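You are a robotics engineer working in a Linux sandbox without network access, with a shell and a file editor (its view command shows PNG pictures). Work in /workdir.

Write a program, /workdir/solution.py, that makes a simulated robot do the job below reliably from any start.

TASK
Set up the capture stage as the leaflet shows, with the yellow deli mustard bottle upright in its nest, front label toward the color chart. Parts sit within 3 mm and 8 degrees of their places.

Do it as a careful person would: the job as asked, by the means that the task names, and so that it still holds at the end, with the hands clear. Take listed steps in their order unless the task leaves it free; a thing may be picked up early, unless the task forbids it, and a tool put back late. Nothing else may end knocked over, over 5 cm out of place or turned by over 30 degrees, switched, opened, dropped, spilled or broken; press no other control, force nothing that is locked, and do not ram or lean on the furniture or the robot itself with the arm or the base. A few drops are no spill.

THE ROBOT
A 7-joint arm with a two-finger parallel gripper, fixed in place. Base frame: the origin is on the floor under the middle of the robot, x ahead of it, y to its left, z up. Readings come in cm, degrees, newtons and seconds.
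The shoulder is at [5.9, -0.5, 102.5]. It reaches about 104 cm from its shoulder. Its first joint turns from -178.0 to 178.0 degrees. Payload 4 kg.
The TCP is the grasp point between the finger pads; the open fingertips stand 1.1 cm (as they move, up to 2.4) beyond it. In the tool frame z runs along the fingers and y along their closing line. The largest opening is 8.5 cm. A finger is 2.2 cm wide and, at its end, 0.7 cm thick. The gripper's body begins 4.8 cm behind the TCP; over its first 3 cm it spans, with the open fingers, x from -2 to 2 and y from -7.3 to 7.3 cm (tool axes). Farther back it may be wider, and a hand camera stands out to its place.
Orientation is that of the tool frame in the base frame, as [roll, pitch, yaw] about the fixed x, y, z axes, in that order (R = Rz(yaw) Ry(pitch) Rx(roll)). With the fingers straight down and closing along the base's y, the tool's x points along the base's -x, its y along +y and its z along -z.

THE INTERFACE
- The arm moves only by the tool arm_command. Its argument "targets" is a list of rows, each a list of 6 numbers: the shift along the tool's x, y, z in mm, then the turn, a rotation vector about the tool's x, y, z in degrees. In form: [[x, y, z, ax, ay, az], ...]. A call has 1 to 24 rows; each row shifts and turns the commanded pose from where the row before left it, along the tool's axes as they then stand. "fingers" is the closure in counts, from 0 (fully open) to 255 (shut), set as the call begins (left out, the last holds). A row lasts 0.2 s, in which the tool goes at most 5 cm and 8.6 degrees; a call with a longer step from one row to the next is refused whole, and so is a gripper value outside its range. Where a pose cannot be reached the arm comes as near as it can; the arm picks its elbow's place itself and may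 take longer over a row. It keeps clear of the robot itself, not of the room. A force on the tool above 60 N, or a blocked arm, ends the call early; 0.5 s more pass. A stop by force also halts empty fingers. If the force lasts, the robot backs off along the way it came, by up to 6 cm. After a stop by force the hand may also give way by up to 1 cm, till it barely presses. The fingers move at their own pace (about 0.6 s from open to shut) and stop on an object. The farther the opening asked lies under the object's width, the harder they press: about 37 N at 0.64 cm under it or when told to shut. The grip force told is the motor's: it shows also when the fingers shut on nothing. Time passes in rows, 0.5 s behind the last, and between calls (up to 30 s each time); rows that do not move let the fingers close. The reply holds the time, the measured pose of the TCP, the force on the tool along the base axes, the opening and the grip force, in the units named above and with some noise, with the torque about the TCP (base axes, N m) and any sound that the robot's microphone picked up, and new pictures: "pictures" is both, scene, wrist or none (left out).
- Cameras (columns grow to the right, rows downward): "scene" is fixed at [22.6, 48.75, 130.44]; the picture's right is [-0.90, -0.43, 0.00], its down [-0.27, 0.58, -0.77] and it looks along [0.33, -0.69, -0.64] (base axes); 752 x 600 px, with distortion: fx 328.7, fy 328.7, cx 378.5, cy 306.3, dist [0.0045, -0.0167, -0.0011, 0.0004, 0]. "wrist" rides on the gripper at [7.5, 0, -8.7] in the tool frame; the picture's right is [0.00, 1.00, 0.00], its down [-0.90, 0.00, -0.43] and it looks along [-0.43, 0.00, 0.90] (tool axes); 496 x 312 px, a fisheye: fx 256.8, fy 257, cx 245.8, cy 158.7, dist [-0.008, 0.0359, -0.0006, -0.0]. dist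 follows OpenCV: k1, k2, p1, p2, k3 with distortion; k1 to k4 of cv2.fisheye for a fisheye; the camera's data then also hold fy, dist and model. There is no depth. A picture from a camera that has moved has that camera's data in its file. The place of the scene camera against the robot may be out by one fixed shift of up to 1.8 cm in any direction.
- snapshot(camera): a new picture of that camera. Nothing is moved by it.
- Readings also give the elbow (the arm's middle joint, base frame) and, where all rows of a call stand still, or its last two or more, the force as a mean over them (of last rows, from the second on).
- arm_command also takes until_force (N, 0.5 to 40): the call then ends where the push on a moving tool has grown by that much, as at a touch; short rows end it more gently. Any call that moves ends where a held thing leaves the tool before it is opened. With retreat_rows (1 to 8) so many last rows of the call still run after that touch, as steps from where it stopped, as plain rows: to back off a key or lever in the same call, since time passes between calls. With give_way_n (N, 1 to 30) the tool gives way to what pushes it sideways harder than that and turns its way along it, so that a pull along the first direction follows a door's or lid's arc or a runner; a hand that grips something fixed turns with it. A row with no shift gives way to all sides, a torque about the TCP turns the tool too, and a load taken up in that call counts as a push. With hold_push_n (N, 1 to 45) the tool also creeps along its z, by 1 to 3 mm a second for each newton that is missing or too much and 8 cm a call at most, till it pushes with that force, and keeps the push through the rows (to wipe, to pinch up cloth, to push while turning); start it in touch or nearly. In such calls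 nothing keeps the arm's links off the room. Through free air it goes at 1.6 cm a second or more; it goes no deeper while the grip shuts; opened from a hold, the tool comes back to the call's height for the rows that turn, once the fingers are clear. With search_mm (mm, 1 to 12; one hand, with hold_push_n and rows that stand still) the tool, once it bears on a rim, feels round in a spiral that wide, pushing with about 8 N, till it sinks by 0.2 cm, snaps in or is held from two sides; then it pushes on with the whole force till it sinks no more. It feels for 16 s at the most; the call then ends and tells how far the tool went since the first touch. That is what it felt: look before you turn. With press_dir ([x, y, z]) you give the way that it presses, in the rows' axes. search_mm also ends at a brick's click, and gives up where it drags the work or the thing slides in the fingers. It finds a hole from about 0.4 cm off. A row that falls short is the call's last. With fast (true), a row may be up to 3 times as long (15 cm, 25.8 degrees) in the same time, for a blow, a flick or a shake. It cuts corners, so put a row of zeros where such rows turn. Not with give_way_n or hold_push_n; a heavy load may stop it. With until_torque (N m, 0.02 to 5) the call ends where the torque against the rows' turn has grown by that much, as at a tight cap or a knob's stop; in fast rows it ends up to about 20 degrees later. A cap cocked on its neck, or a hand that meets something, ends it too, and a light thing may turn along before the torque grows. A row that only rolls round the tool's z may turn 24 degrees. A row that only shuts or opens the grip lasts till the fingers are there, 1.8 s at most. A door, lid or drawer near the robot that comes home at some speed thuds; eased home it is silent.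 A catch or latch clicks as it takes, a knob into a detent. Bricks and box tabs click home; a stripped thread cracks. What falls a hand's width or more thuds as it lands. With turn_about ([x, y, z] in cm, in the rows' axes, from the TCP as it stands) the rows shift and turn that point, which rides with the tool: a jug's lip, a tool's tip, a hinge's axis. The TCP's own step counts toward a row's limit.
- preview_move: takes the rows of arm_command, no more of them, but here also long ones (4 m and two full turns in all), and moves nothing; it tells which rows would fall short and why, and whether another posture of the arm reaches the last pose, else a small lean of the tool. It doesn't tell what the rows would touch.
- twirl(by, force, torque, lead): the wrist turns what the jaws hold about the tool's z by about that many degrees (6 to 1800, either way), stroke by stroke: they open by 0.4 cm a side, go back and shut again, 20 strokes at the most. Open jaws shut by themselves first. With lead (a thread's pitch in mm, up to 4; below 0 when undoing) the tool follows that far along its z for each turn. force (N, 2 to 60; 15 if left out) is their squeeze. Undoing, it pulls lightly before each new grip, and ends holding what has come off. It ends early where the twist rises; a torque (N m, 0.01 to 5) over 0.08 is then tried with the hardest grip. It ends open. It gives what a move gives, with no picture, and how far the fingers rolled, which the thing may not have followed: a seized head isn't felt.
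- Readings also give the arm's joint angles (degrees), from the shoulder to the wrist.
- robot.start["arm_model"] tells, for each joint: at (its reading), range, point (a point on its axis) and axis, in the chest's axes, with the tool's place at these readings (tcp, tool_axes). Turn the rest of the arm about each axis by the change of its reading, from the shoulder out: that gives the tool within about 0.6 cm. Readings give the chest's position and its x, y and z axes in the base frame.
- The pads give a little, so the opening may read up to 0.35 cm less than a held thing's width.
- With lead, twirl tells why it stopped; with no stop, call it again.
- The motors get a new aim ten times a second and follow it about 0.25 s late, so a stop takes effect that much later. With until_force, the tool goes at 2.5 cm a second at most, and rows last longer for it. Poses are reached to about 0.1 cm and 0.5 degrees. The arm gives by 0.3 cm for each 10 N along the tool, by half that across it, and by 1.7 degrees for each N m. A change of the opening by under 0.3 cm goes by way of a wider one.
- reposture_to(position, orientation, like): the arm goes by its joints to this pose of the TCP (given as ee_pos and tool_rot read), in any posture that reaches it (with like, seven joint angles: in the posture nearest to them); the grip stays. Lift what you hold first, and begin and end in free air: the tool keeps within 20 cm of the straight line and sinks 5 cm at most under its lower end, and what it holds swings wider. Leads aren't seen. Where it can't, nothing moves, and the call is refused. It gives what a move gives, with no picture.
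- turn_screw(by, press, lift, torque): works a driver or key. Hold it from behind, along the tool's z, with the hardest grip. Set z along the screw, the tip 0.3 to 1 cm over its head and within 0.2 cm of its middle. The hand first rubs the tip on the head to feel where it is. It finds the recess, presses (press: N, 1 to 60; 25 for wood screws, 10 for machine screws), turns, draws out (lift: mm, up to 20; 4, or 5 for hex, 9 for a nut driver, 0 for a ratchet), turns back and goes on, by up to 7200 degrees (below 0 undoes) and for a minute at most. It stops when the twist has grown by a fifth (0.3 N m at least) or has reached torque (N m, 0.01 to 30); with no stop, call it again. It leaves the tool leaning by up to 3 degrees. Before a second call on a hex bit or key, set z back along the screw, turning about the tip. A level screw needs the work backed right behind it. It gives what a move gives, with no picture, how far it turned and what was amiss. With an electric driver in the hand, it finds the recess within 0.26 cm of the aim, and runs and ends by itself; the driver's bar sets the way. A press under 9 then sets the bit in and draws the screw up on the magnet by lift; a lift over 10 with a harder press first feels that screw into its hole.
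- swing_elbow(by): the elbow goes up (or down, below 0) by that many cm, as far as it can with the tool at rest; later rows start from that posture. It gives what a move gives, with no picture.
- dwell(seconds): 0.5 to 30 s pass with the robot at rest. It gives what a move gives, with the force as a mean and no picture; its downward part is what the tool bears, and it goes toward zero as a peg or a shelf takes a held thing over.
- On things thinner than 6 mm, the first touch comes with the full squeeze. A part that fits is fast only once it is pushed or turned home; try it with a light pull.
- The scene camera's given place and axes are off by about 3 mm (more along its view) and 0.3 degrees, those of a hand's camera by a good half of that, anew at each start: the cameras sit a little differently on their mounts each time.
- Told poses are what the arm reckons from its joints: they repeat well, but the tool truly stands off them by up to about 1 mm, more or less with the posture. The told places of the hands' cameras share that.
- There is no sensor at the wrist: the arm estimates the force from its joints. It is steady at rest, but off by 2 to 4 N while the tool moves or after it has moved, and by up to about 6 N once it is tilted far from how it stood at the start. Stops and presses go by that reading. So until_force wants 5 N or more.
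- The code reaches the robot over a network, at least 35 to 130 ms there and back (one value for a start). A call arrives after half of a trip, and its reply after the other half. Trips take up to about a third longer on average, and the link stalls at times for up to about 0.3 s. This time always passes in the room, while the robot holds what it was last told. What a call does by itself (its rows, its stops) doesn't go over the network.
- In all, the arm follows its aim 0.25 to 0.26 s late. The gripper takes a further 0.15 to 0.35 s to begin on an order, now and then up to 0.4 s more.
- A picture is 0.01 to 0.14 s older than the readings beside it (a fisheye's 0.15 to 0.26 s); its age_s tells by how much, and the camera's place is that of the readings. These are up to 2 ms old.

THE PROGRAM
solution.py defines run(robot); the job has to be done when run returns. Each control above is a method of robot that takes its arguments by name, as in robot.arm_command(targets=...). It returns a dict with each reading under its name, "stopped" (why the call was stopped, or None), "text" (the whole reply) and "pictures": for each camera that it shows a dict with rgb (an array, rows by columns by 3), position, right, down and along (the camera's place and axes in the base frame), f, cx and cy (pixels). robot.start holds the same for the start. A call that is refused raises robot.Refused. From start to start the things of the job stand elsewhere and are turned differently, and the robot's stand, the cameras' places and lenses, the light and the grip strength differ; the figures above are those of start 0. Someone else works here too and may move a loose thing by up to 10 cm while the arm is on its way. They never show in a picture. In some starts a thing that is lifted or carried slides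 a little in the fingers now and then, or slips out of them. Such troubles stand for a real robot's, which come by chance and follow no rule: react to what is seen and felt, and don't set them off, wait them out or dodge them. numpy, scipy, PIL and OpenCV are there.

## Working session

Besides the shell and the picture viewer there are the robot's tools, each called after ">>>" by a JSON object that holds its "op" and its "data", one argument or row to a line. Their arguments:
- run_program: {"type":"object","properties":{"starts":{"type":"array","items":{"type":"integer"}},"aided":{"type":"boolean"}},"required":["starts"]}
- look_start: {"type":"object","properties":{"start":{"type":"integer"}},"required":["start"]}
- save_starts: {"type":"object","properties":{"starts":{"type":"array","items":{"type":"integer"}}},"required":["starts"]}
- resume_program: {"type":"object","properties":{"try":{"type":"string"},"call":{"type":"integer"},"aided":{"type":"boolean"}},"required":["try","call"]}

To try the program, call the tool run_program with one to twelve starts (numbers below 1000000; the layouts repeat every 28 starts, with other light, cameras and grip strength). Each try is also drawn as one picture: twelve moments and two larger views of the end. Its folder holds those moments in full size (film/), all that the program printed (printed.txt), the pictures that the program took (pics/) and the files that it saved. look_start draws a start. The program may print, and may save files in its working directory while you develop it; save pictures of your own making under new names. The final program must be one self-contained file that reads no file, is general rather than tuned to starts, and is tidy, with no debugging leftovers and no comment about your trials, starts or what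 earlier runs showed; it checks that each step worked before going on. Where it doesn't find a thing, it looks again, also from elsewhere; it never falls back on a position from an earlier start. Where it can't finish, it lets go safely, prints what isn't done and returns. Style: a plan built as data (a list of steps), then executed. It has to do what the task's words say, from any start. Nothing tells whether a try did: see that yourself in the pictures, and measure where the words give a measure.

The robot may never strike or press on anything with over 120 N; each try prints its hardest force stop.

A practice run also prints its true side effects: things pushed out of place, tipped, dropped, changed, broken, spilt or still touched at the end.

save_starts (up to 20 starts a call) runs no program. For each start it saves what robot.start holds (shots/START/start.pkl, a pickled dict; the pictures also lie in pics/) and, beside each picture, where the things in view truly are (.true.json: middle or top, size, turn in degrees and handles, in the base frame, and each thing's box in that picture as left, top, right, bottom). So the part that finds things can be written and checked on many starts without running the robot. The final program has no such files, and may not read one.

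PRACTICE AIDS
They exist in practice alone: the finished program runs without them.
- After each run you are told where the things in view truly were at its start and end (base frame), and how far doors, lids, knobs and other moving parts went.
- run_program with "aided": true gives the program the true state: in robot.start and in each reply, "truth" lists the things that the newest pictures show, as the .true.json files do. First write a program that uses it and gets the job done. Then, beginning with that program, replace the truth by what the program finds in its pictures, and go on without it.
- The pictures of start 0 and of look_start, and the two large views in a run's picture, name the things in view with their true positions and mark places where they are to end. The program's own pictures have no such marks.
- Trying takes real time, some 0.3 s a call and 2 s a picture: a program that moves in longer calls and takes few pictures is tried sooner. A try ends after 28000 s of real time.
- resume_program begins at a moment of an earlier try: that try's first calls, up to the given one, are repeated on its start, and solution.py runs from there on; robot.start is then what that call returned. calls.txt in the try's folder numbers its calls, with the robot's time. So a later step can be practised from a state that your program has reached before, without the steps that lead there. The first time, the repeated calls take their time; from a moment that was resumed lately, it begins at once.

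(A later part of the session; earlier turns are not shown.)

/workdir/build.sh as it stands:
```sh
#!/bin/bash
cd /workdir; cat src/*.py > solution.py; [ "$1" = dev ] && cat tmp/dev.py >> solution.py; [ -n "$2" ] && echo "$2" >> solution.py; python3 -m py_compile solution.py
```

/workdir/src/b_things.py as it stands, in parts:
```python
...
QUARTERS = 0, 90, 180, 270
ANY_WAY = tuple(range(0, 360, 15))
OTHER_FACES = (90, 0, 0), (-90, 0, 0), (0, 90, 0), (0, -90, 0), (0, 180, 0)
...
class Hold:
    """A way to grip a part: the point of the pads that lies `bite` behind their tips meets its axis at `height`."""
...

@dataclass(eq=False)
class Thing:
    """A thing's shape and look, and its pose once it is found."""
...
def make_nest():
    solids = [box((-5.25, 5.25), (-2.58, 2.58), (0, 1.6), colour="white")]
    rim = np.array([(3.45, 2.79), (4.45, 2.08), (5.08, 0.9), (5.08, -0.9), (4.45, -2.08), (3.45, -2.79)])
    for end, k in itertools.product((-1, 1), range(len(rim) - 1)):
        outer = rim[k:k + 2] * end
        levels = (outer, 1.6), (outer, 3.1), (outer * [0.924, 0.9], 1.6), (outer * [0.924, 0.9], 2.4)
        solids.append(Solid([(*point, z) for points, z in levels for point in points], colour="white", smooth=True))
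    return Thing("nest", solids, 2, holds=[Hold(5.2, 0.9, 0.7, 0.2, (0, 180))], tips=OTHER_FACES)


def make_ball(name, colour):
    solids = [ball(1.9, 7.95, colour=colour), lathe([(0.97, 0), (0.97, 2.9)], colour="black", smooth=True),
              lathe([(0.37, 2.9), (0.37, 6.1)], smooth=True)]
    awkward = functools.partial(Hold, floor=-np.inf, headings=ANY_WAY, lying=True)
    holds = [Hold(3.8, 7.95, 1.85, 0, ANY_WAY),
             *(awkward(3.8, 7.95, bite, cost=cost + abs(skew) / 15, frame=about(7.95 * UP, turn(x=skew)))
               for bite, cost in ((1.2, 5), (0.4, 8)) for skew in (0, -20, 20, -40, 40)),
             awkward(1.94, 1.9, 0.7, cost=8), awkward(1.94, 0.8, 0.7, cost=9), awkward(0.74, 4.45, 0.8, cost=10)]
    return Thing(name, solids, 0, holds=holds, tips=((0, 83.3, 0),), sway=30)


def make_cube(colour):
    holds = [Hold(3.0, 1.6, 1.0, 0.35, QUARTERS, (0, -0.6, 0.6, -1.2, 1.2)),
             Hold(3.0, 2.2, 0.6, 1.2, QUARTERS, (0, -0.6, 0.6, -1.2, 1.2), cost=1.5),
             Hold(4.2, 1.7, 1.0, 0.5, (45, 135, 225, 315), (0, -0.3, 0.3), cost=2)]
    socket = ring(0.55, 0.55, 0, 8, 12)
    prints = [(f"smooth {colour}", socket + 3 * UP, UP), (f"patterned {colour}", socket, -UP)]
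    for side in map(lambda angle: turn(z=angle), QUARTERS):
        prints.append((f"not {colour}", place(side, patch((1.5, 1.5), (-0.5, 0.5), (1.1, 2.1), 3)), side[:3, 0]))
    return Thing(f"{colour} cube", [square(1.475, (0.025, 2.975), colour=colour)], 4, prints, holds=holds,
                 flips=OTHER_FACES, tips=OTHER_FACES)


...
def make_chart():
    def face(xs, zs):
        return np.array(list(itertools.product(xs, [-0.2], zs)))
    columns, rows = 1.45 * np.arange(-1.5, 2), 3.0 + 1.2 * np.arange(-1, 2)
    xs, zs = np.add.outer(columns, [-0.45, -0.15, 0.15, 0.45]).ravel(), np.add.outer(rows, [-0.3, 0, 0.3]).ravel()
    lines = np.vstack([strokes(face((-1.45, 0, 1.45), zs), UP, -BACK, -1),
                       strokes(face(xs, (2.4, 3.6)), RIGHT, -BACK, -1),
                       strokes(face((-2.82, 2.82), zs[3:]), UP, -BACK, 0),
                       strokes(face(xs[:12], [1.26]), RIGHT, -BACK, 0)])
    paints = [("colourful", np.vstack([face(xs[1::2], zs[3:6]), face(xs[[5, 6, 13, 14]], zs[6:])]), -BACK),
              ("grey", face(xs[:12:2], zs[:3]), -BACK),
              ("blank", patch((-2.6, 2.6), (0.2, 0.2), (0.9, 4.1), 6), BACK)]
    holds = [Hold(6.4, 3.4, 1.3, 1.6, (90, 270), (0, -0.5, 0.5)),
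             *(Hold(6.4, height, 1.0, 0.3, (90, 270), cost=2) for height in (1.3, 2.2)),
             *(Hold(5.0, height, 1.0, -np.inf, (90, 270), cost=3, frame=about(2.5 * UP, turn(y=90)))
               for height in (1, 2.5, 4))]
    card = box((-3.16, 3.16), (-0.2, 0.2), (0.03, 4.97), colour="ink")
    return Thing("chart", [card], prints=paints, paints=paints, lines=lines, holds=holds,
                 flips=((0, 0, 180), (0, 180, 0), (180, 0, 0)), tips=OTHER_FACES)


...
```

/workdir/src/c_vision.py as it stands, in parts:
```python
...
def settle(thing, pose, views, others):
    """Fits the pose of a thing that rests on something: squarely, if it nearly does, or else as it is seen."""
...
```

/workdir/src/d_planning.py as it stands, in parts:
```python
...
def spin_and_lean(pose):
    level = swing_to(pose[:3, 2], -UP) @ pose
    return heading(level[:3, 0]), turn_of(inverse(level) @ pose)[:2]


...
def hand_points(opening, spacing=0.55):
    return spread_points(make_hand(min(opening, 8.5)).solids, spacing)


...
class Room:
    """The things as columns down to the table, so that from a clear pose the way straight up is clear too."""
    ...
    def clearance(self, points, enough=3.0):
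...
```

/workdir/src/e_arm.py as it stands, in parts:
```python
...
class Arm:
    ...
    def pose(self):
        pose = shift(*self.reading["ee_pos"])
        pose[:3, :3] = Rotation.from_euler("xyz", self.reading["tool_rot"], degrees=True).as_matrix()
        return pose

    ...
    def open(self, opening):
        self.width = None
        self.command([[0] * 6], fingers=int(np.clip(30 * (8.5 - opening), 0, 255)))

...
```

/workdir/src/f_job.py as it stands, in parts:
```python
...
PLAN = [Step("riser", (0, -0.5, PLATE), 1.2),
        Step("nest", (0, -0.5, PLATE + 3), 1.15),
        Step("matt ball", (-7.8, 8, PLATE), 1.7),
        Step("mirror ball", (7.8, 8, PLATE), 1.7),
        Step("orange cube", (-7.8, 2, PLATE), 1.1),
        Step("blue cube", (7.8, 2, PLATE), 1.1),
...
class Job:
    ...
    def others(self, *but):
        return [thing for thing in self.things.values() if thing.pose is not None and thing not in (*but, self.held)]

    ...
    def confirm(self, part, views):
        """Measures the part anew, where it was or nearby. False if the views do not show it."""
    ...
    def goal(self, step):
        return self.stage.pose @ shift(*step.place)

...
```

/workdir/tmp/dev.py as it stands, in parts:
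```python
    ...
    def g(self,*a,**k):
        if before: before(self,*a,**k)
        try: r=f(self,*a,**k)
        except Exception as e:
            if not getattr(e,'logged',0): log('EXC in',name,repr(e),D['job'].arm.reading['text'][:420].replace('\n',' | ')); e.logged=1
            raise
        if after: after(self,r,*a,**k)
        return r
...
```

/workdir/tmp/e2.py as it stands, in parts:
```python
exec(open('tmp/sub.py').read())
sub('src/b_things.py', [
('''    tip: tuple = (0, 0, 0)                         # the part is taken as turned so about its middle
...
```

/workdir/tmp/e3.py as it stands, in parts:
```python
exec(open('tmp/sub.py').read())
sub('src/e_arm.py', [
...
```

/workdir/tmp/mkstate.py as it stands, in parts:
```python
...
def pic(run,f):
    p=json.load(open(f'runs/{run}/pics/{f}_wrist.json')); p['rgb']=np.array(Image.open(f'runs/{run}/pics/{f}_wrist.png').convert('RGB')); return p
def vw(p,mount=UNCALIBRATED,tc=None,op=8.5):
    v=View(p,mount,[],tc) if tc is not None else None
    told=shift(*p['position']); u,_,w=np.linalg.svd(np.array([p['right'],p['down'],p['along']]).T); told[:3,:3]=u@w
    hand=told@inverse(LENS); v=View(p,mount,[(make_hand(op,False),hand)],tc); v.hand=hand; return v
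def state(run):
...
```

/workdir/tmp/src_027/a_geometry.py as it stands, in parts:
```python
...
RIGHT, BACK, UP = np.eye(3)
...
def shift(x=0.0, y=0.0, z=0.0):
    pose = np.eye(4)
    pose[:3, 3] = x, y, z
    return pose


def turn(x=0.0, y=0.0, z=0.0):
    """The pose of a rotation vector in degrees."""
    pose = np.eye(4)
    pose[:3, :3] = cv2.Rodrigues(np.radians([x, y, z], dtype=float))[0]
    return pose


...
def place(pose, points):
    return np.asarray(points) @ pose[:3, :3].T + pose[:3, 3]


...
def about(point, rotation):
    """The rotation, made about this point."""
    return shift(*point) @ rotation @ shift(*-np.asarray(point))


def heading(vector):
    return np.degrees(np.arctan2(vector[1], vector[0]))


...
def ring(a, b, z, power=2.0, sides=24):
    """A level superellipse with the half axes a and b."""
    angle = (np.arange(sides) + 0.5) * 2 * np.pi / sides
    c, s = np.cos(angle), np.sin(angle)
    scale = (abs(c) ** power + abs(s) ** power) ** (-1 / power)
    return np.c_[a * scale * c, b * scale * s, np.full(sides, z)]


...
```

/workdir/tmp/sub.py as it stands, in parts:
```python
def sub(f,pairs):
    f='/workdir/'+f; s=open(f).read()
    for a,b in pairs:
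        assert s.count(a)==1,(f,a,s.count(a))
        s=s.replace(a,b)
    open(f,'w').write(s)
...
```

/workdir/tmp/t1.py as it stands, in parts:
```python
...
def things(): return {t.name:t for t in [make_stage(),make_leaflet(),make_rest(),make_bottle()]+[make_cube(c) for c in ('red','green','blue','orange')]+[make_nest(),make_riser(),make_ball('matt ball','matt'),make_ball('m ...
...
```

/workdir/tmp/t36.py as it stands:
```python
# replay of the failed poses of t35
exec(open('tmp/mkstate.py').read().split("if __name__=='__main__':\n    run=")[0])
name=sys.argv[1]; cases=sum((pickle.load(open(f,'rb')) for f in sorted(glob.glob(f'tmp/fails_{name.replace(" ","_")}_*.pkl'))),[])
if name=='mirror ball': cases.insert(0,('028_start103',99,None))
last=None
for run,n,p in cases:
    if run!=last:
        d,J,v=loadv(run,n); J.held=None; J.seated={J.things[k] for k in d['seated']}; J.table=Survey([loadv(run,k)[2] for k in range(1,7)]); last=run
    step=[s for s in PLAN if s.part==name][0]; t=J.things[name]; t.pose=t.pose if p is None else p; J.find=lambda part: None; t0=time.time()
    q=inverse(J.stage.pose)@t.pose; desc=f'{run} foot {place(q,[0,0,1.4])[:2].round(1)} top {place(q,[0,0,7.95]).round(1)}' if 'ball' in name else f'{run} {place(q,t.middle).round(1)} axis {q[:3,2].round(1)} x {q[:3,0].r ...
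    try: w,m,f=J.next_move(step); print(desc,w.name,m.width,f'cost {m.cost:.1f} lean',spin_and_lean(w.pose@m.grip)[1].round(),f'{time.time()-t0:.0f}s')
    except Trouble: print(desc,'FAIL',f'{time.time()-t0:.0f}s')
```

```bash
cd /workdir && cat > tmp/e4.py <<'EOF'
exec(open('tmp/sub.py').read())
sub('src/b_things.py', [
('''@dataclass(eq=False)
class Thing:''','''def lying_hold(width, height, bite, headings, **more):
    return Hold(width, height, bite, -np.inf, headings, lying=True, **more)


@dataclass(eq=False)
class Thing:'''),
('''    awkward = functools.partial(Hold, floor=-np.inf, headings=ANY_WAY, lying=True)
    holds = [Hold(3.8, 7.95, 1.85, 0, ANY_WAY),
             *(awkward(3.8, 7.95, bite, cost=cost + abs(skew) / 15, frame=about(7.95 * UP, turn(x=skew)))
               for bite, cost in ((1.2, 5), (0.4, 8)) for skew in (0, -20, 20, -40, 40)),
             awkward(1.94, 1.9, 0.7, cost=8), awkward(1.94, 0.8, 0.7, cost=9), awkward(0.74, 4.45, 0.8, cost=10)]
''','''    holds = [Hold(3.8, 7.95, 1.85, 0, ANY_WAY),
             *(lying_hold(3.8, 7.95, bite, (0, 180), cost=cost + abs(skew) / 15, frame=about(7.95 * UP, turn(x=skew)))
               for bite, cost in ((1.2, 5), (0.4, 9)) for skew in (0, -20, 20, -40, 40)),
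             *(lying_hold(width, height, 0.7, (0, 180), cost=cost)
               for width, height, cost in ((1.94, 1.9, 7), (1.94, 0.8, 8), (0.74, 4.45, 9)))]
'''),
('''    socket = ring(0.55, 0.55, 0, 8, 12)
''','''    for frame in about(1.5 * UP, turn(x=90)), about(1.5 * UP, turn(y=90)):
        holds += [lying_hold(3.0, 1.5, 0.6, QUARTERS, sides=(0, -0.8, 0.8), cost=4, frame=frame),
                  lying_hold(4.2, 1.5, 0.6, (45, 135, 225, 315), cost=6, frame=frame)]
    socket = ring(0.55, 0.55, 0, 8, 12)
'''),
('''    return Thing("nest", solids, 2, holds=[Hold(5.2, 0.9, 0.7, 0.2, (0, 180))], tips=OTHER_FACES)
''','''    holds = [Hold(5.2, 0.9, 0.7, 0.2, (0, 180)), Hold(5.2, 0.9, 0.7, 0.2, (0, 180), (-1.8, 1.8), cost=4),
             lying_hold(1.6, 0.8, 1.0, (0, 180), cost=6, frame=about(0.8 * UP, turn(x=90)))]
    return Thing("nest", solids, 2, holds=holds, tips=OTHER_FACES)
'''),
('''               for height in (1, 2.5, 4))]
''','''               for height in (1, 2.5, 4)),
             Hold(0.4, 3.0, 0.8, 0.3, (0, 180), (0, -1.5, 1.5), cost=9)]
'''),
])
EOF
python3 tmp/e4.py; (for p in "blue cube" "red cube" ; do OMP_NUM_THREADS=1 timeout 280 python3 tmp/t36.py "$p" > "tmp/o_$p.txt" & done; wait;  for p in chart nest ; do OMP_NUM_THREADS=1 timeout 280 python3 tmp/t36.py "$p" > "tmp/o_$p.txt" & done; wait; cat tmp/o_{blue,red,chart,nest}*.txt | cut -c10-)
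```

```text
56 [ 7.7 -3.3  2.9] axis [-0.7 -0.8 -0. ] x [ 0. -0.  1.] blue cube 3.0 cost 10.9 lean [0. 5.] 2s
78 [ 4.1 -4.5  2.9] axis [-1.  -0.1  0. ] x [-0.  0. -1.] blue cube 3.0 cost 14.5 lean [0. 5.] 3s
78 [ 9.7 13.9  1.5] axis [ 0.9 -0.4 -0. ] x [ 0. -0.  1.] FAIL 6s
62 [6.1 5.8 2.9] axis [ 0.8 -0.6 -0. ] x [-0.6 -0.8 -0. ] blue cube 3.0 cost 15.7 lean [ 0. 18.] 1s
62 [5.7 4.3 2.9] axis [-1. -0.  0.] x [ 0. -0.  1.] FAIL 7s
62 [-3.4  4.2  2.9] axis [ 0.8 -0.6 -0. ] x [ 0. -0.  1.] FAIL 15s
76 [ 8.6 17.5  1.5] axis [0.9 0.5 0. ] x [-0.  0. -1.] blue cube 3.0 cost 13.5 lean [  0. -10.] 1s
76 [7.4 4.5 2.9] axis [-1.  -0.2 -0. ] x [-0.2  1.   0. ] blue cube 4.2 cost 15.7 lean [ -0. -10.] 1s
56 [-0.9  4.1  2.9] axis [ 0.2 -1.  -0. ] x [ 1.   0.2 -0. ] red cube 3.0 cost 21.3 lean [ 0. -5.] 3s
56 [ 2.  -5.   2.9] axis [-0.9  0.3  0. ] x [-0.  0. -1.] FAIL 13s
78 [-4.8 -5.9  2.9] axis [ 0.9  0.3 -0. ] x [-0.3  0.9  0. ] red cube 3.0 cost 15.0 lean [-0. 10.] 3s
78 [-7.5  5.2  2.9] axis [ 1.  -0.1 -0. ] x [ 0. -0.  1.] red cube 3.0 cost 22.4 lean [-0. 10.] 2s
62 [-6.8 -4.2  2.9] axis [ 0.2 -1.  -0. ] x [-0.  0. -1.] red cube 3.0 cost 13.8 lean [ 0. -5.] 3s
76 [-7.4 -1.4  2.9] axis [ 0. -0.  1.] x [0. 1. 0.] FAIL 4s
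56 [ 7.  -4.9  4.6] axis [-0.9  0.4  0. ] x [-0.  0. -1.] chart 0.4 cost 31.1 lean [  0. -18.] 1s
56 [12.5 -7.1  3.2] axis [-1.  0.  0.] x [ 0. -0.  1.] chart 0.4 cost 23.5 lean [ 0. -5.] 1s
56 [ 4.  -4.9  4.6] axis [-0.9  0.4  0. ] x [-0.  0. -1.] FAIL 1s
56 [ 0.4 -3.8  3.9] axis [-0.  0. -1.] x [ 1. -0. -0.] FAIL 1s
56 [-3.8 -6.3  3.9] axis [ 0. -0.  1.] x [-0.6 -0.8 -0. ] chart 0.4 cost 36.0 lean [ -0. -18.] 1s
56 [ 5.3 -3.6  4.6] axis [-1.  -0.1  0. ] x [-0.  0. -1.] FAIL 1s
78 [-5.2 -4.3  4.6] axis [ 1.   0.3 -0. ] x [-0.  0. -1.] FAIL 1s
78 [13.5  1.4  2.5] axis [-0.  0. -1.] x [ 1.  -0.2 -0. ] chart 0.4 cost 15.0 lean [ 0. -0.] 1s
78 [-10.7 -12.2   3.2] axis [0.7 0.7 0. ] x [-0.  0. -1.] chart 0.4 cost 23.5 lean [0. 0.] 1s
78 [-12.5  -4.4   3.2] axis [ 0.9 -0.3 -0. ] x [-0.  0. -1.] chart 0.4 cost 24.0 lean [ 0. -5.] 1s
62 [ 5.7 -3.6  3.9] axis [ 0. -0.  1.] x [ 1.  0. -0.] chart 0.4 cost 25.9 lean [ -0. -40.] 1s
56 [-0.6  5.5  4.2] axis [-0.5 -0.8 -0. ] x [-0.8  0.5  0. ] nest 1.6 cost 17.6 lean [-0.  0.] 6s
56 [13.  -8.5  1.6] axis [-0.  0. -1.] x [0.3 1.  0. ] nest 5.2 cost 14.5 lean [  0. -18.] 4s
56 [  6.6 -15.3   2.8] axis [-1.   0.3  0. ] x [-0.3 -1.  -0. ] nest 1.6 cost 19.1 lean [  0. -47.] 3s
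56 [-1.2  3.5  4.2] axis [ 0.7 -0.7 -0. ] x [-0.7 -0.7 -0. ] FAIL 4s
78 [  3.6 -16.2   2.8] axis [-0.3 -1.  -0. ] x [-1.   0.3  0. ] nest 1.6 cost 23.9 lean [ -0. -47.] 1s
62 [15.5 -8.1  2.8] axis [ 0.1 -1.  -0. ] x [ 1.   0.1 -0. ] nest 1.6 cost 28.7 lean [  0. -47.] 2s
62 [ 2.5 -3.   4.2] axis [-0.5  0.8  0. ] x [-0.8 -0.5  0. ] FAIL 5s
62 [5.4 1.7 3. ] axis [-0.  0. -1.] x [-0.4  0.9  0. ] FAIL 6s
62 [-3.  -1.2  4.2] axis [ 1.   0.1 -0. ] x [ 0.1 -1.  -0. ] FAIL 4s
```

```bash
cd /workdir && awk 'length>120{print FILENAME":"FNR":"$0}' src/*.py; ./build.sh && cp solution.py tmp/solution_030.py && rm -rf tmp/src_030 && cp -r src tmp/src_030
cat > tmp/judge.py <<'EOF'
# stage-relative end errors from the text of a reply, pasted in a file
import re,sys,numpy as np
G={'riser block':(0,-.5,77.4,90),'bottle nest':(0,-.5,79.9,180),'deli mustard bottle':(0,-.5,89.3,360),'matt reference ball':(-7.8,8,80.3,0),'mirror reference ball':(7.8,8,80.3,0),'orange marker cube':(-7.8,2,76.9,90),'blue marker cube':(7.8,2,76.9,90),'green marker cube':(7.8,-7.8,76.9,90),'red marker cube':(-7.8,-7.8,76.9,90),'color chart':(0,-7.8,77.9,360)}
def judge(s):
    T={m[0].strip():(np.array(eval(m[1])),float(m[2])) for m in re.findall(r'([a-z ]+) middle (\[.*?\]), turned (-?[\d.]+)',s)}
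    c,y=T['capture stage']; a=np.radians(y); Rm=np.array([[np.cos(a),np.sin(a)],[-np.sin(a),np.cos(a)]]); out=[]
    for k,(gx,gy,gz,per) in G.items():
        if k in T: out.append((np.linalg.norm(Rm@(T[k][0]-c)[:2]-[gx,gy]),abs(T[k][0][2]-gz),abs((T[k][1]-y+per/2)%per-per/2) if per else 0))
    return np.max(out,0).round(2),[k for k in G if k not in T]
if __name__=='__main__':
    for l in sys.stdin:
        if 'middle' in l: print(l.split(':')[0][:12],*judge(l))
EOF
ls runs/028_start100; cat runs/028_start100/printed.txt
```

```text
calls.txt
film
film.png
pics
printed.txt
solution.py
blue cube: it slipped out of the grip
The stage is set up.
```

>>> {"op": "run_program", "data": {
  "starts": [108,109,110,111,112,113,114,115]
}}

```text
start 108: the program ran to its end; ended at 472 s after 279 calls; force stops 0; side effects: none; picture: runs/030_start108/film.png
truly, at the start (base frame, cm): capture stage middle [62.8, 8.9, 75.6], turned -91.0 degrees; riser block middle [51.3, -35.7, 76.0], turned 140.0 degrees; bottle nest middle [55.2, -10.6, 75.5], turned 73.0 degrees; deli mustard bottle middle [74.5, 35.6, 83.7], turned -1.0 degrees; red marker cube middle [48.8, 0.4, 75.5], turned -88.0 degrees; green marker cube middle [59.5, 47.2, 75.5], turned -94.0 degrees; blue marker cube middle [47.7, 33.1, 75.5], turned -156.0 degrees; orange marker cube middle [58.3, 28.9, 75.5], turned 90.0 degrees; matt reference ball middle [75.1, -17.9, 78.9], turned 156.0 degrees; mirror reference ball middle [60.8, -22.9, 78.9], turned -132.0 degrees; color chart middle [68.0, -11.0, 77.4], turned -90.0 degrees; plywood parts rest middle [68.0, -17.0, 75.0], turned -90.0 degrees
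truly, at the end (base frame, cm): capture stage middle [62.8, 8.9, 75.6], turned -91.0 degrees; riser block middle [62.2, 8.9, 77.4], turned 179.0 degrees; bottle nest middle [62.2, 8.9, 79.9], turned 89.0 degrees; deli mustard bottle middle [62.3, 8.8, 89.3], turned -91.0 degrees; red marker cube middle [55.0, 16.7, 76.9], turned 0.0 degrees; green marker cube middle [54.9, 1.2, 76.9], turned -91.0 degrees; blue marker cube middle [64.7, 1.1, 76.9], turned 179.0 degrees; orange marker cube middle [64.8, 16.7, 76.9], turned 89.0 degrees; matt reference ball middle [70.9, 16.7, 80.3], turned -174.0 degrees; mirror reference ball middle [70.7, 1.0, 80.3], turned -102.0 degrees; color chart middle [54.9, 9.0, 77.9], turned -91.0 degrees; plywood parts rest middle [68.0, -17.0, 75.0], turned -90.0 degrees
The stage is set up.

start 109: the program ran to its end; ended at 596 s after 335 calls; force stops 0; side effects: none; picture: runs/030_start109/film.png
truly, at the start (base frame, cm): capture stage middle [61.9, 7.9, 75.6], turned -95.0 degrees; riser block middle [45.6, -29.8, 76.0], turned 121.0 degrees; bottle nest middle [45.2, -11.7, 75.5], turned -90.0 degrees; deli mustard bottle middle [58.1, 33.7, 83.7], turned -78.0 degrees; red marker cube middle [47.0, 1.8, 75.5], turned 50.0 degrees; green marker cube middle [72.8, 25.0, 75.5], turned 69.0 degrees; blue marker cube middle [49.4, 41.2, 75.5], turned 131.0 degrees; orange marker cube middle [56.1, 53.0, 75.5], turned 155.0 degrees; matt reference ball middle [81.7, -21.2, 78.9], turned -49.0 degrees; mirror reference ball middle [54.7, -9.1, 75.5], turned 87.0 degrees; color chart middle [63.0, -11.0, 77.4], turned -90.0 degrees; small marker board middle [58.1, 33.7, 74.2], turned -103.0 degrees
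truly, at the end (base frame, cm): capture stage middle [61.9, 7.9, 75.6], turned -95.0 degrees; riser block middle [61.3, 8.0, 77.4], turned 174.0 degrees; bottle nest middle [61.4, 7.9, 79.9], turned -96.0 degrees; deli mustard bottle middle [61.4, 8.0, 89.3], turned -95.0 degrees; red marker cube middle [54.9, 16.5, 76.9], turned -5.0 degrees; green marker cube middle [53.4, 0.9, 76.9], turned 84.0 degrees; blue marker cube middle [63.2, 0.0, 76.9], turned 85.0 degrees; matt reference ball middle [70.6, 14.9, 80.3], turned -10.0 degrees; mirror reference ball middle [69.1, -0.5, 80.3], turned 152.0 degrees; color chart middle [54.1, 8.7, 77.9], turned -95.0 degrees; plywood parts rest middle [63.0, -17.0, 75.0], turned -90.0 degrees; capture stage leaflet middle [91.5, 7.1, 87.3], turned -90.0 degrees
The stage is set up.

start 110: the program ran to its end; ended at 569 s after 333 calls; force stops 0; side effects: none; picture: runs/030_start110/film.png
truly, at the start (base frame, cm): capture stage middle [61.1, 17.6, 75.6], turned -83.0 degrees; riser block middle [56.9, -23.1, 76.0], turned -61.0 degrees; bottle nest middle [48.0, -5.4, 75.5], turned -94.0 degrees; deli mustard bottle middle [63.8, 35.7, 83.7], turned -121.0 degrees; red marker cube middle [47.6, 48.9, 75.5], turned -27.0 degrees; green marker cube middle [44.7, 26.6, 75.5], turned 71.0 degrees; blue marker cube middle [48.0, 64.1, 75.5], turned 115.0 degrees; orange marker cube middle [51.3, 32.6, 75.5], turned -107.0 degrees; matt reference ball middle [72.6, 2.7, 78.9], turned -87.0 degrees; mirror reference ball middle [78.8, -11.4, 78.9], turned 177.0 degrees; color chart middle [65.2, -0.8, 77.4], turned -91.0 degrees; small marker board middle [63.0, 43.0, 74.2], turned -90.0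 degrees
truly, at the end (base frame, cm): capture stage middle [61.1, 17.6, 75.6], turned -83.0 degrees; riser block middle [60.6, 17.6, 77.4], turned 7.0 degrees; bottle nest middle [60.7, 17.6, 79.9], turned -83.0 degrees; deli mustard bottle middle [60.7, 17.5, 89.3], turned -83.0 degrees; red marker cube middle [52.5, 24.5, 76.9], turned -83.0 degrees; green marker cube middle [54.3, 8.9, 76.9], turned 7.0 degrees; blue marker cube middle [64.0, 10.1, 76.9], turned 97.0 degrees; orange marker cube middle [62.2, 25.6, 76.9], turned -174.0 degrees; matt reference ball middle [68.1, 26.3, 80.3], turned -66.0 degrees; mirror reference ball middle [70.0, 10.8, 80.3], turned -162.0 degrees; color chart middle [53.4, 16.7, 77.9], turned -84.0 degrees; plywood parts rest middle [65.1, -6.8, 75.0], turned -91.0 degrees; capture stage leaflet middle [93.3, 14.7, 87.3], turned -82.0 degrees
chart: it slipped out of the grip
The stage is set up.

start 111: the program ran to its end; ended at 643 s after 338 calls; force stops 0; side effects: none; picture: runs/030_start111/film.png
truly, at the start (base frame, cm): capture stage middle [53.3, 16.0, 75.6], turned -89.0 degrees; riser block middle [43.0, -24.5, 76.0], turned 38.0 degrees; bottle nest middle [40.2, -2.9, 75.5], turned -94.0 degrees; deli mustard bottle middle [60.4, 40.1, 83.7], turned -75.0 degrees; red marker cube middle [41.4, 50.3, 75.5], turned 37.0 degrees; green marker cube middle [40.9, 39.2, 75.5], turned -15.0 degrees; blue marker cube middle [37.7, 29.1, 75.5], turned -43.0 degrees; orange marker cube middle [52.9, 63.3, 75.5], turned -176.0 degrees; matt reference ball middle [68.7, -9.5, 78.9], turned 65.0 degrees; mirror reference ball middle [37.9, 7.0, 78.9], turned -3.0 degrees; color chart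 middle [55.5, -0.9, 77.4], turned -85.0 degrees; plywood parts rest middle [56.0, -6.9, 75.0], turned -85.0 degrees
truly, at the end (base frame, cm): capture stage middle [53.3, 16.0, 75.6], turned -89.0 degrees; riser block middle [52.9, 16.0, 77.4], turned 91.0 degrees; bottle nest middle [52.9, 16.1, 79.9], turned -89.0 degrees; deli mustard bottle middle [52.9, 16.0, 89.3], turned -89.0 degrees; red marker cube middle [45.4, 23.8, 76.9], turned 1.0 degrees; green marker cube middle [45.6, 8.2, 76.9], turned -90.0 degrees; blue marker cube middle [55.4, 8.3, 76.9], turned -180.0 degrees; orange marker cube middle [55.2, 23.9, 76.9], turned 91.0 degrees; matt reference ball middle [61.2, 23.9, 80.3], turned 96.0 degrees; mirror reference ball middle [61.5, 8.3, 80.3], turned -2.0 degrees; color chart middle [45.5, 15.9, 77.9], turned -89.0 degrees; plywood parts rest middle [56.0, -6.9, 75.0], turned -85.0 degrees; capture stage leaflet middle [88.6, 21.5, 87.3], turned -88.0 degrees
nest: the fingers met something on their way down
chart: it sits in the fingers so that it cannot be put there
The stage is set up.

start 112: the program ran to its end; ended at 469 s after 286 calls; force stops 0; side effects: none; picture: runs/030_start112/film.png
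truly, at the start (base frame, cm): capture stage middle [60.0, 11.0, 75.6], turned -88.0 degrees; riser block middle [47.7, -22.8, 76.0], turned 38.0 degrees; bottle nest middle [47.5, -7.9, 75.5], turned -130.0 degrees; deli mustard bottle middle [67.5, 32.7, 83.7], turned -144.0 degrees; red marker cube middle [48.0, 33.0, 75.5], turned 170.0 degrees; green marker cube middle [49.8, 47.1, 75.5], turned 83.0 degrees; blue marker cube middle [48.2, 39.9, 75.5], turned -145.0 degrees; orange marker cube middle [52.1, 27.6, 75.5], turned 80.0 degrees; matt reference ball middle [80.9, -18.0, 78.9], turned 122.0 degrees; mirror reference ball middle [44.8, 14.2, 78.9], turned -104.0 degrees; color chart middle [63.7, -7.4, 77.4], turned -92.0 degrees; plywood parts rest middle [63.5, -13.4, 75.0], turned -92.0 degrees
truly, at the end (base frame, cm): capture stage middle [60.0, 11.0, 75.6], turned -88.0 degrees; riser block middle [59.6, 10.9, 77.4], turned 92.0 degrees; bottle nest middle [59.6, 10.9, 79.9], turned -88.0 degrees; deli mustard bottle middle [59.6, 11.0, 89.3], turned -88.0 degrees; red marker cube middle [52.0, 18.5, 76.9], turned -177.0 degrees; green marker cube middle [52.6, 2.9, 76.9], turned 2.0 degrees; blue marker cube middle [62.4, 3.3, 76.9], turned -178.0 degrees; orange marker cube middle [61.7, 18.8, 76.9], turned 3.0 degrees; matt reference ball middle [67.8, 19.1, 80.3], turned 155.0 degrees; mirror reference ball middle [68.4, 3.5, 80.3], turned -117.0 degrees; color chart middle [52.2, 10.7, 77.9], turned -88.0 degrees; plywood parts rest middle [63.5, -13.4, 75.0], turned -92.0 degrees; capture stage leaflet middle [92.7, 8.4, 87.3], turned -87.0 degrees
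The stage is set up.

start 113: the program ran to its end; ended at 522 s after 298 calls; force stops 0; side effects: none; picture: runs/030_start113/film.png
truly, at the start (base frame, cm): capture stage middle [62.6, 22.7, 75.6], turned -97.0 degrees; riser block middle [43.7, 13.0, 76.0], turned 146.0 degrees; bottle nest middle [52.6, -0.8, 75.5], turned -80.0 degrees; deli mustard bottle middle [65.2, 48.8, 83.7], turned -61.0 degrees; red marker cube middle [42.7, 36.2, 75.5], turned -175.0 degrees; green marker cube middle [44.4, 54.5, 75.5], turned -35.0 degrees; blue marker cube middle [42.6, 47.3, 75.5], turned -97.0 degrees; orange marker cube middle [49.3, 40.1, 75.5], turned 131.0 degrees; matt reference ball middle [48.1, -10.8, 78.9], turned -9.0 degrees; mirror reference ball middle [58.9, -16.7, 78.9], turned -34.0 degrees; color chart middle [63.9, -0.6, 77.4], turned -76.0 degrees; plywood parts rest middle [65.4, -6.4, 75.0], turned -76.0 degrees
truly, at the end (base frame, cm): capture stage middle [62.6, 22.7, 75.6], turned -97.0 degrees; riser block middle [62.1, 22.8, 77.4], turned 173.0 degrees; bottle nest middle [62.1, 22.7, 79.9], turned -97.0 degrees; deli mustard bottle middle [62.1, 22.7, 89.3], turned -97.0 degrees; red marker cube middle [55.9, 31.4, 76.9], turned 173.0 degrees; green marker cube middle [53.9, 16.0, 76.9], turned -97.0 degrees; blue marker cube middle [63.6, 14.7, 76.9], turned 172.0 degrees; orange marker cube middle [65.6, 30.2, 76.9], turned 83.0 degrees; matt reference ball middle [71.5, 29.4, 80.3], turned 29.0 degrees; mirror reference ball middle [69.6, 13.9, 80.3], turned -11.0 degrees; color chart middle [54.9, 23.7, 77.9], turned -97.0 degrees; plywood parts rest middle [65.4, -6.4, 75.0], turned -75.0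 degrees; capture stage leaflet middle [92.7, 17.6, 87.3], turned -102.0 degrees
The stage is set up.

start 114: the program ran to its end; ended at 527 s after 299 calls; force stops 0; side effects: none; picture: runs/030_start114/film.png
truly, at the start (base frame, cm): capture stage middle [60.2, 10.9, 75.6], turned -91.0 degrees; riser block middle [50.6, -30.6, 76.0], turned 50.0 degrees; bottle nest middle [49.9, -8.9, 75.5], turned -89.0 degrees; deli mustard bottle middle [68.9, 32.4, 83.7], turned 60.0 degrees; red marker cube middle [43.2, 20.3, 75.5], turned -95.0 degrees; green marker cube middle [51.6, 35.7, 75.5], turned -161.0 degrees; blue marker cube middle [46.4, 7.1, 75.5], turned -155.0 degrees; orange marker cube middle [48.8, 29.5, 75.5], turned -161.0 degrees; matt reference ball middle [45.3, 1.3, 78.9], turned 164.0 degrees; mirror reference ball middle [72.7, -8.4, 78.9], turned 7.0 degrees; color chart middle [61.0, -6.6, 77.4], turned -82.0 degrees; small marker board middle [69.1, 40.5, 74.2], turned -93.0 degrees
truly, at the end (base frame, cm): capture stage middle [60.2, 10.9, 75.6], turned -91.0 degrees; riser block middle [59.6, 10.9, 77.4], turned 89.0 degrees; bottle nest middle [59.6, 10.9, 79.9], turned -91.0 degrees; deli mustard bottle middle [59.5, 11.0, 89.3], turned -91.0 degrees; red marker cube middle [52.5, 18.9, 76.9], turned -90.0 degrees; green marker cube middle [52.3, 3.3, 76.9], turned 179.0 degrees; blue marker cube middle [62.1, 3.1, 76.9], turned 179.0 degrees; orange marker cube middle [62.3, 18.7, 76.9], turned 179.0 degrees; matt reference ball middle [68.3, 18.6, 80.3], turned 178.0 degrees; mirror reference ball middle [68.1, 3.0, 80.3], turned 21.0 degrees; color chart middle [52.4, 11.1, 77.9], turned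 -91.0 degrees; plywood parts rest middle [61.9, -12.5, 75.0], turned -82.0 degrees; capture stage leaflet middle [91.5, 12.2, 87.3], turned -97.0 degrees
The stage is set up.

start 115: the program ran to its end; ended at 636 s after 352 calls; force stops 0; side effects: none; picture: runs/030_start115/film.png
truly, at the start (base frame, cm): capture stage middle [57.1, 11.9, 75.6], turned -84.0 degrees; riser block middle [43.7, -10.4, 76.0], turned -4.0 degrees; bottle nest middle [51.4, -9.8, 75.5], turned -82.0 degrees; deli mustard bottle middle [65.5, 30.0, 83.7], turned 174.0 degrees; red marker cube middle [51.1, 53.5, 75.5], turned -59.0 degrees; green marker cube middle [54.5, 32.7, 75.5], turned 72.0 degrees; blue marker cube middle [46.3, 40.1, 75.5], turned 48.0 degrees; orange marker cube middle [75.3, 20.2, 75.5], turned -173.0 degrees; matt reference ball middle [77.7, 1.8, 78.9], turned -93.0 degrees; mirror reference ball middle [45.7, -27.5, 78.9], turned 40.0 degrees; color chart middle [63.0, -6.0, 77.4], turned -90.0 degrees
truly, at the end (base frame, cm): capture stage middle [57.1, 11.9, 75.6], turned -84.0 degrees; riser block middle [56.6, 11.8, 77.4], turned 7.0 degrees; bottle nest middle [56.6, 11.8, 79.9], turned -83.0 degrees; deli mustard bottle middle [56.6, 11.8, 89.3], turned -83.0 degrees; red marker cube middle [48.5, 18.7, 76.9], turned -173.0 degrees; green marker cube middle [50.3, 3.3, 76.9], turned 7.0 degrees; blue marker cube middle [60.0, 4.4, 76.9], turned 7.0 degrees; orange marker cube middle [58.2, 19.9, 76.9], turned -174.0 degrees; matt reference ball middle [64.2, 20.5, 80.3], turned -71.0 degrees; mirror reference ball middle [65.9, 5.1, 80.3], turned 77.0 degrees; color chart middle [49.3, 11.0, 77.9],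 turned -84.0 degrees; plywood parts rest middle [63.0, -12.0, 75.0], turned -90.0 degrees
chart: it slipped out of the grip
The stage is set up.
```

```bash
cd /workdir; cat > tmp/judge2.py <<'EOF'
# lines: start, then x y yaw of stage riser nest bottle red green blue orange, x y of matt mirror, x y yaw of chart ('- - -' when not listed)
import sys,numpy as np
G=[('riser',0,-.5,90),('nest',0,-.5,180),('bottle',0,-.5,360),('red',-7.8,-7.8,90),('green',7.8,-7.8,90),('blue',7.8,2,90),('orange',-7.8,2,90),('matt',-7.8,8,0),('mirror',7.8,8,0),('chart',0,-7.8,360)]
for l in sys.stdin:
    n,*v=l.split(); v=[np.nan if x=='-' else float(x) for x in v]; c,y=np.array(v[:2]),v[2]; v=v[3:]; a=np.radians(y); Rm=np.array([[np.cos(a),np.sin(a)],[-np.sin(a),np.cos(a)]]); E=[]
    for k,gx,gy,per in G:
        p,v=v[:3 if per else 2],v[3 if per else 2:]; E.append((np.linalg.norm(Rm@(p[:2]-c)-[gx,gy]),abs((p[2]-y+per/2)%per-per/2) if per else 0))
    E=np.array(E); print(n,f'{np.nanmax(E[:,0])*10:.1f} mm ({G[np.nanargmax(E[:,0])][0]}) {np.nanmax(E[:,1]):.0f} deg; unlisted:',[g[0] for g,e in zip(G,E) if np.isnan(e[0])])
EOF
python3 tmp/judge2.py <<'EOF'
108 62.8 8.9 -91 62.2 8.9 179 62.2 8.9 89 62.3 8.8 -91 55.0 16.7 0 54.9 1.2 -91 64.7 1.1 179 64.8 16.7 89 70.9 16.7 70.7 1.0 54.9 9.0 -91
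109 61.9 7.9 -95 61.3 8.0 174 61.4 7.9 -96 61.4 8.0 -95 54.9 16.5 -5 53.4 0.9 84 63.2 0.0 85 - - - 70.6 14.9 69.1 -0.5 54.1 8.7 -95
110 61.1 17.6 -83 60.6 17.6 7 60.7 17.6 -83 60.7 17.5 -83 52.5 24.5 -83 54.3 8.9 7 64.0 10.1 97 62.2 25.6 -174 68.1 26.3 70.0 10.8 53.4 16.7 -84
111 53.3 16.0 -89 52.9 16.0 91 52.9 16.1 -89 52.9 16.0 -89 45.4 23.8 1 45.6 8.2 -90 55.4 8.3 -180 55.2 23.9 91 61.2 23.9 61.5 8.3 45.5 15.9 -89
112 60.0 11.0 -88 59.6 10.9 92 59.6 10.9 -88 59.6 11.0 -88 52.0 18.5 -177 52.6 2.9 2 62.4 3.3 -178 61.7 18.8 3 67.8 19.1 68.4 3.5 52.2 10.7 -88
113 62.6 22.7 -97 62.1 22.8 173 62.1 22.7 -97 62.1 22.7 -97 55.9 31.4 173 53.9 16.0 -97 63.6 14.7 172 65.6 30.2 83 71.5 29.4 69.6 13.9 54.9 23.7 -97
114 60.2 10.9 -91 59.6 10.9 89 59.6 10.9 -91 59.5 11.0 -91 52.5 18.9 -90 52.3 3.3 179 62.1 3.1 179 62.3 18.7 179 68.3 18.6 68.1 3.0 52.4 11.1 -91
115 57.1 11.9 -84 56.6 11.8 7 56.6 11.8 -83 56.6 11.8 -83 48.5 18.7 -173 50.3 3.3 7 60.0 4.4 7 58.2 19.9 -174 64.2 20.5 65.9 5.1 49.3 11.0 -84
EOF
cat > tmp/sheet.py <<'EOF'
import sys,glob
from PIL import Image,ImageDraw
fs=sorted(glob.glob(f'runs/{sys.argv[1]}/pics/*_wrist.png')); a,b=int(sys.argv[2]),int(sys.argv[3]); fs=fs[a:b]
W,H=372,234; im=Image.new('RGB',(W*4,H*((len(fs)+3)//4)))
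for k,f in enumerate(fs):
    p=Image.open(f).convert('RGB').resize((W,H)); ImageDraw.Draw(p).text((3,3),f.split('/')[-1][:3],fill=(255,255,0)); im.paste(p,((k%4)*W,(k//4)*H))
im.save('tmp/a.png')
EOF
python3 tmp/sheet.py 030_start111 12 28
```

```text
108 1.9 mm (red) 1 deg; unlisted: []
109 1.8 mm (red) 1 deg; unlisted: ['orange']
110 1.4 mm (red) 1 deg; unlisted: []
111 1.5 mm (nest) 1 deg; unlisted: []
112 1.3 mm (mirror) 1 deg; unlisted: []
113 0.9 mm (green) 1 deg; unlisted: []
114 2.2 mm (bottle) 1 deg; unlisted: []
115 1.4 mm (red) 1 deg; unlisted: []
```

View /workdir/tmp/a.png

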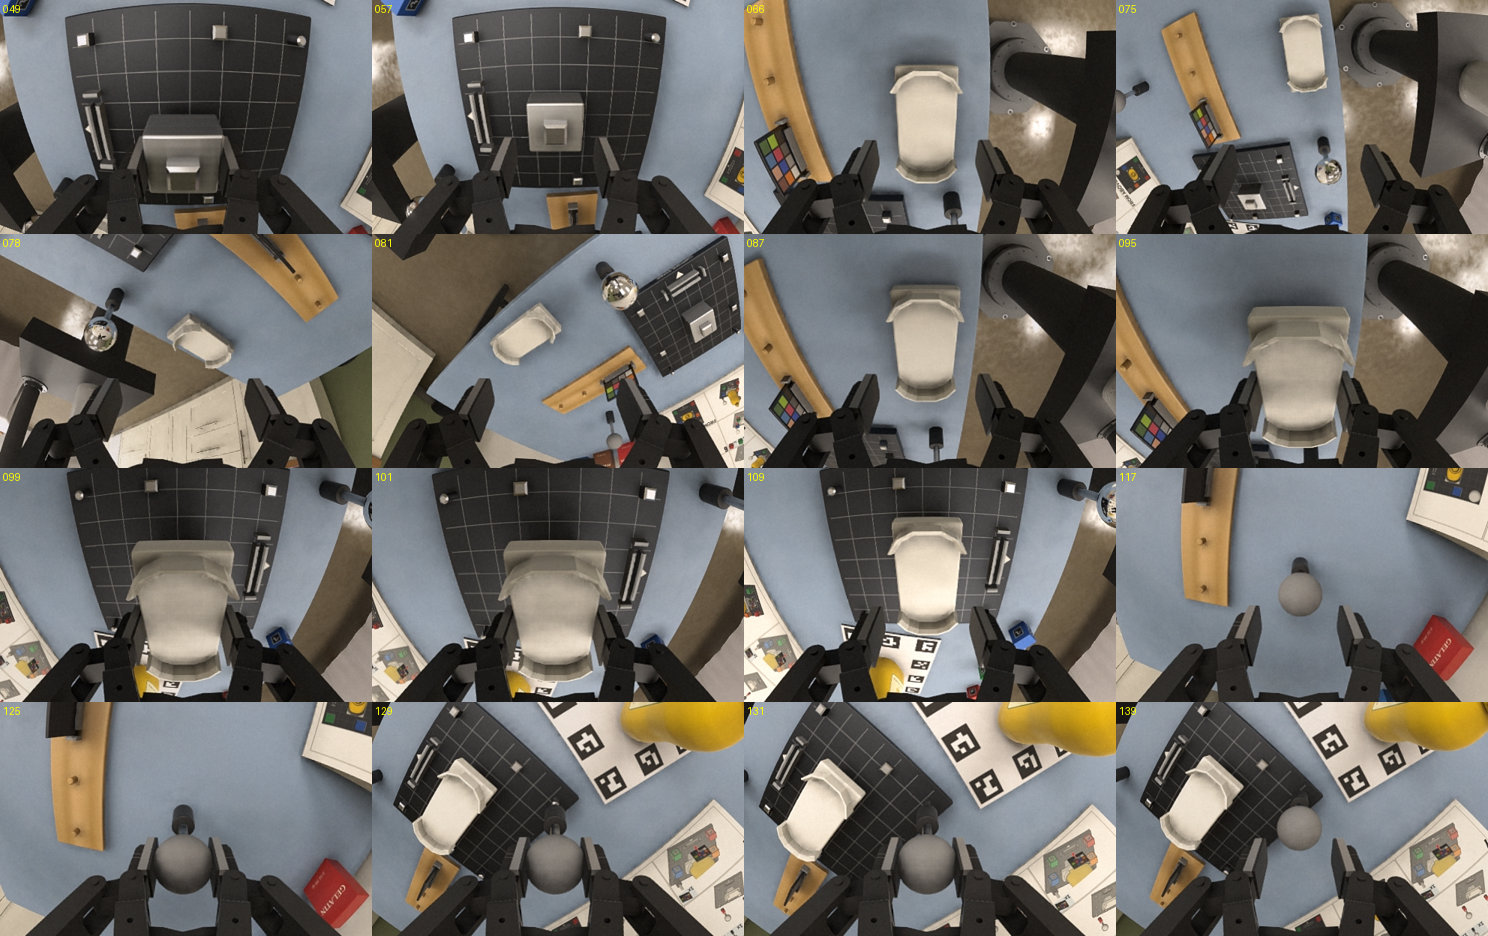

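```bash
cd /workdir && cat > tmp/t39.py <<'EOF'
exec(open('tmp/mkstate.py').read().split("if __name__=='__main__':\n    run=")[0])
run='030_start111'; J,vs=state(run); t=J.things['nest']; b=J.things['mirror ball']; print('first',t.pose[:3,3],heading(t.pose[:,0]),b.pose[:3,3]); J.things['riser'].pose=J.goal(PLAN[0])
for f in '066','075','078','081','087':
    v=vw(pic(run,f),J.mount,J.table_colour,6.8 if f in('066','087') else 8.5); ok=J.confirm(t,[v]); p=settle(b,b.pose,[v],J.others(b))
    print(f,ok,t.pose[:3,3],round(heading(t.pose[:,0]),1),'ball',p[:3,3],'hand',v.hand[:3,3],spin_and_lean(v.hand))
    if f=='066':
        for dz in 0,2,4,5: print('  clearance',dz,Room(J.others(t)).clearance(place(shift(z=-dz)@v.hand,hand_points(6.8))))
EOF
python3 tmp/t39.py; sed -n 64,76p runs/030_start111/calls.txt;  sed -n 86,96p runs/030_start111/calls.txt
```

```text
first [40.11 -2.86 74.  ] 86.37352685782474 [37.89  7.11 74.  ]
066 True [40.12 -2.82 74.  ] 86.1 ball [37.88  7.1  74.  ] hand [40.08 -2.65 81.36] (np.float64(-93.6084264099921), array([0.19, 4.92]))
  clearance 0 3.0
  clearance 2 3.0
  clearance 4 2.9926759974602817
  clearance 5 2.4151344666547203
075 True [38.66 -8.02 74.  ] 88.1 ball [37.85  7.1  74.  ] hand [40.   -3.42 92.94] (np.float64(-99.64910584872119), array([ 0.32, -0.12]))
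078 True [38.78 -7.93 74.  ] 87.6 ball [37.99  7.1  74.  ] hand [46.09  2.08 90.93] (np.float64(39.75191499330722), array([  0.04, -25.17]))
081 True [38.64 -7.99 74.  ] 87.9 ball [37.84  7.1  74.  ] hand [36.27  0.37 92.16] (np.float64(140.16581536803898), array([  0.17, -14.91]))
087 True [38.69 -8.03 74.  ] 87.7 ball [37.89  7.09 74.  ] hand [38.58 -8.33 81.46] (np.float64(-91.89565057165163), array([-0.07, -9.92]))
64 153.2 s arm_command
65 155.0 s arm_command
66 160.5 s arm_command
67 163.2 s arm_command
68 164.2 s arm_command
69 165.0 s arm_command
70 166.2 s arm_command
71 168.2 s arm_command
72 169.4 s arm_command
73 171.2 s arm_command
74 172.0 s arm_command
75 173.6 s arm_command
76 174.4 s arm_command
86 192.7 s arm_command
87 193.9 s arm_command
88 194.7 s arm_command
89 197.5 s arm_command
90 198.7 s arm_command
91 203.0 s reposture_to
92 204.8 s arm_command
93 208.9 s arm_command
94 210.1 s arm_command
95 210.9 s arm_command
96 212.1 s arm_command
```

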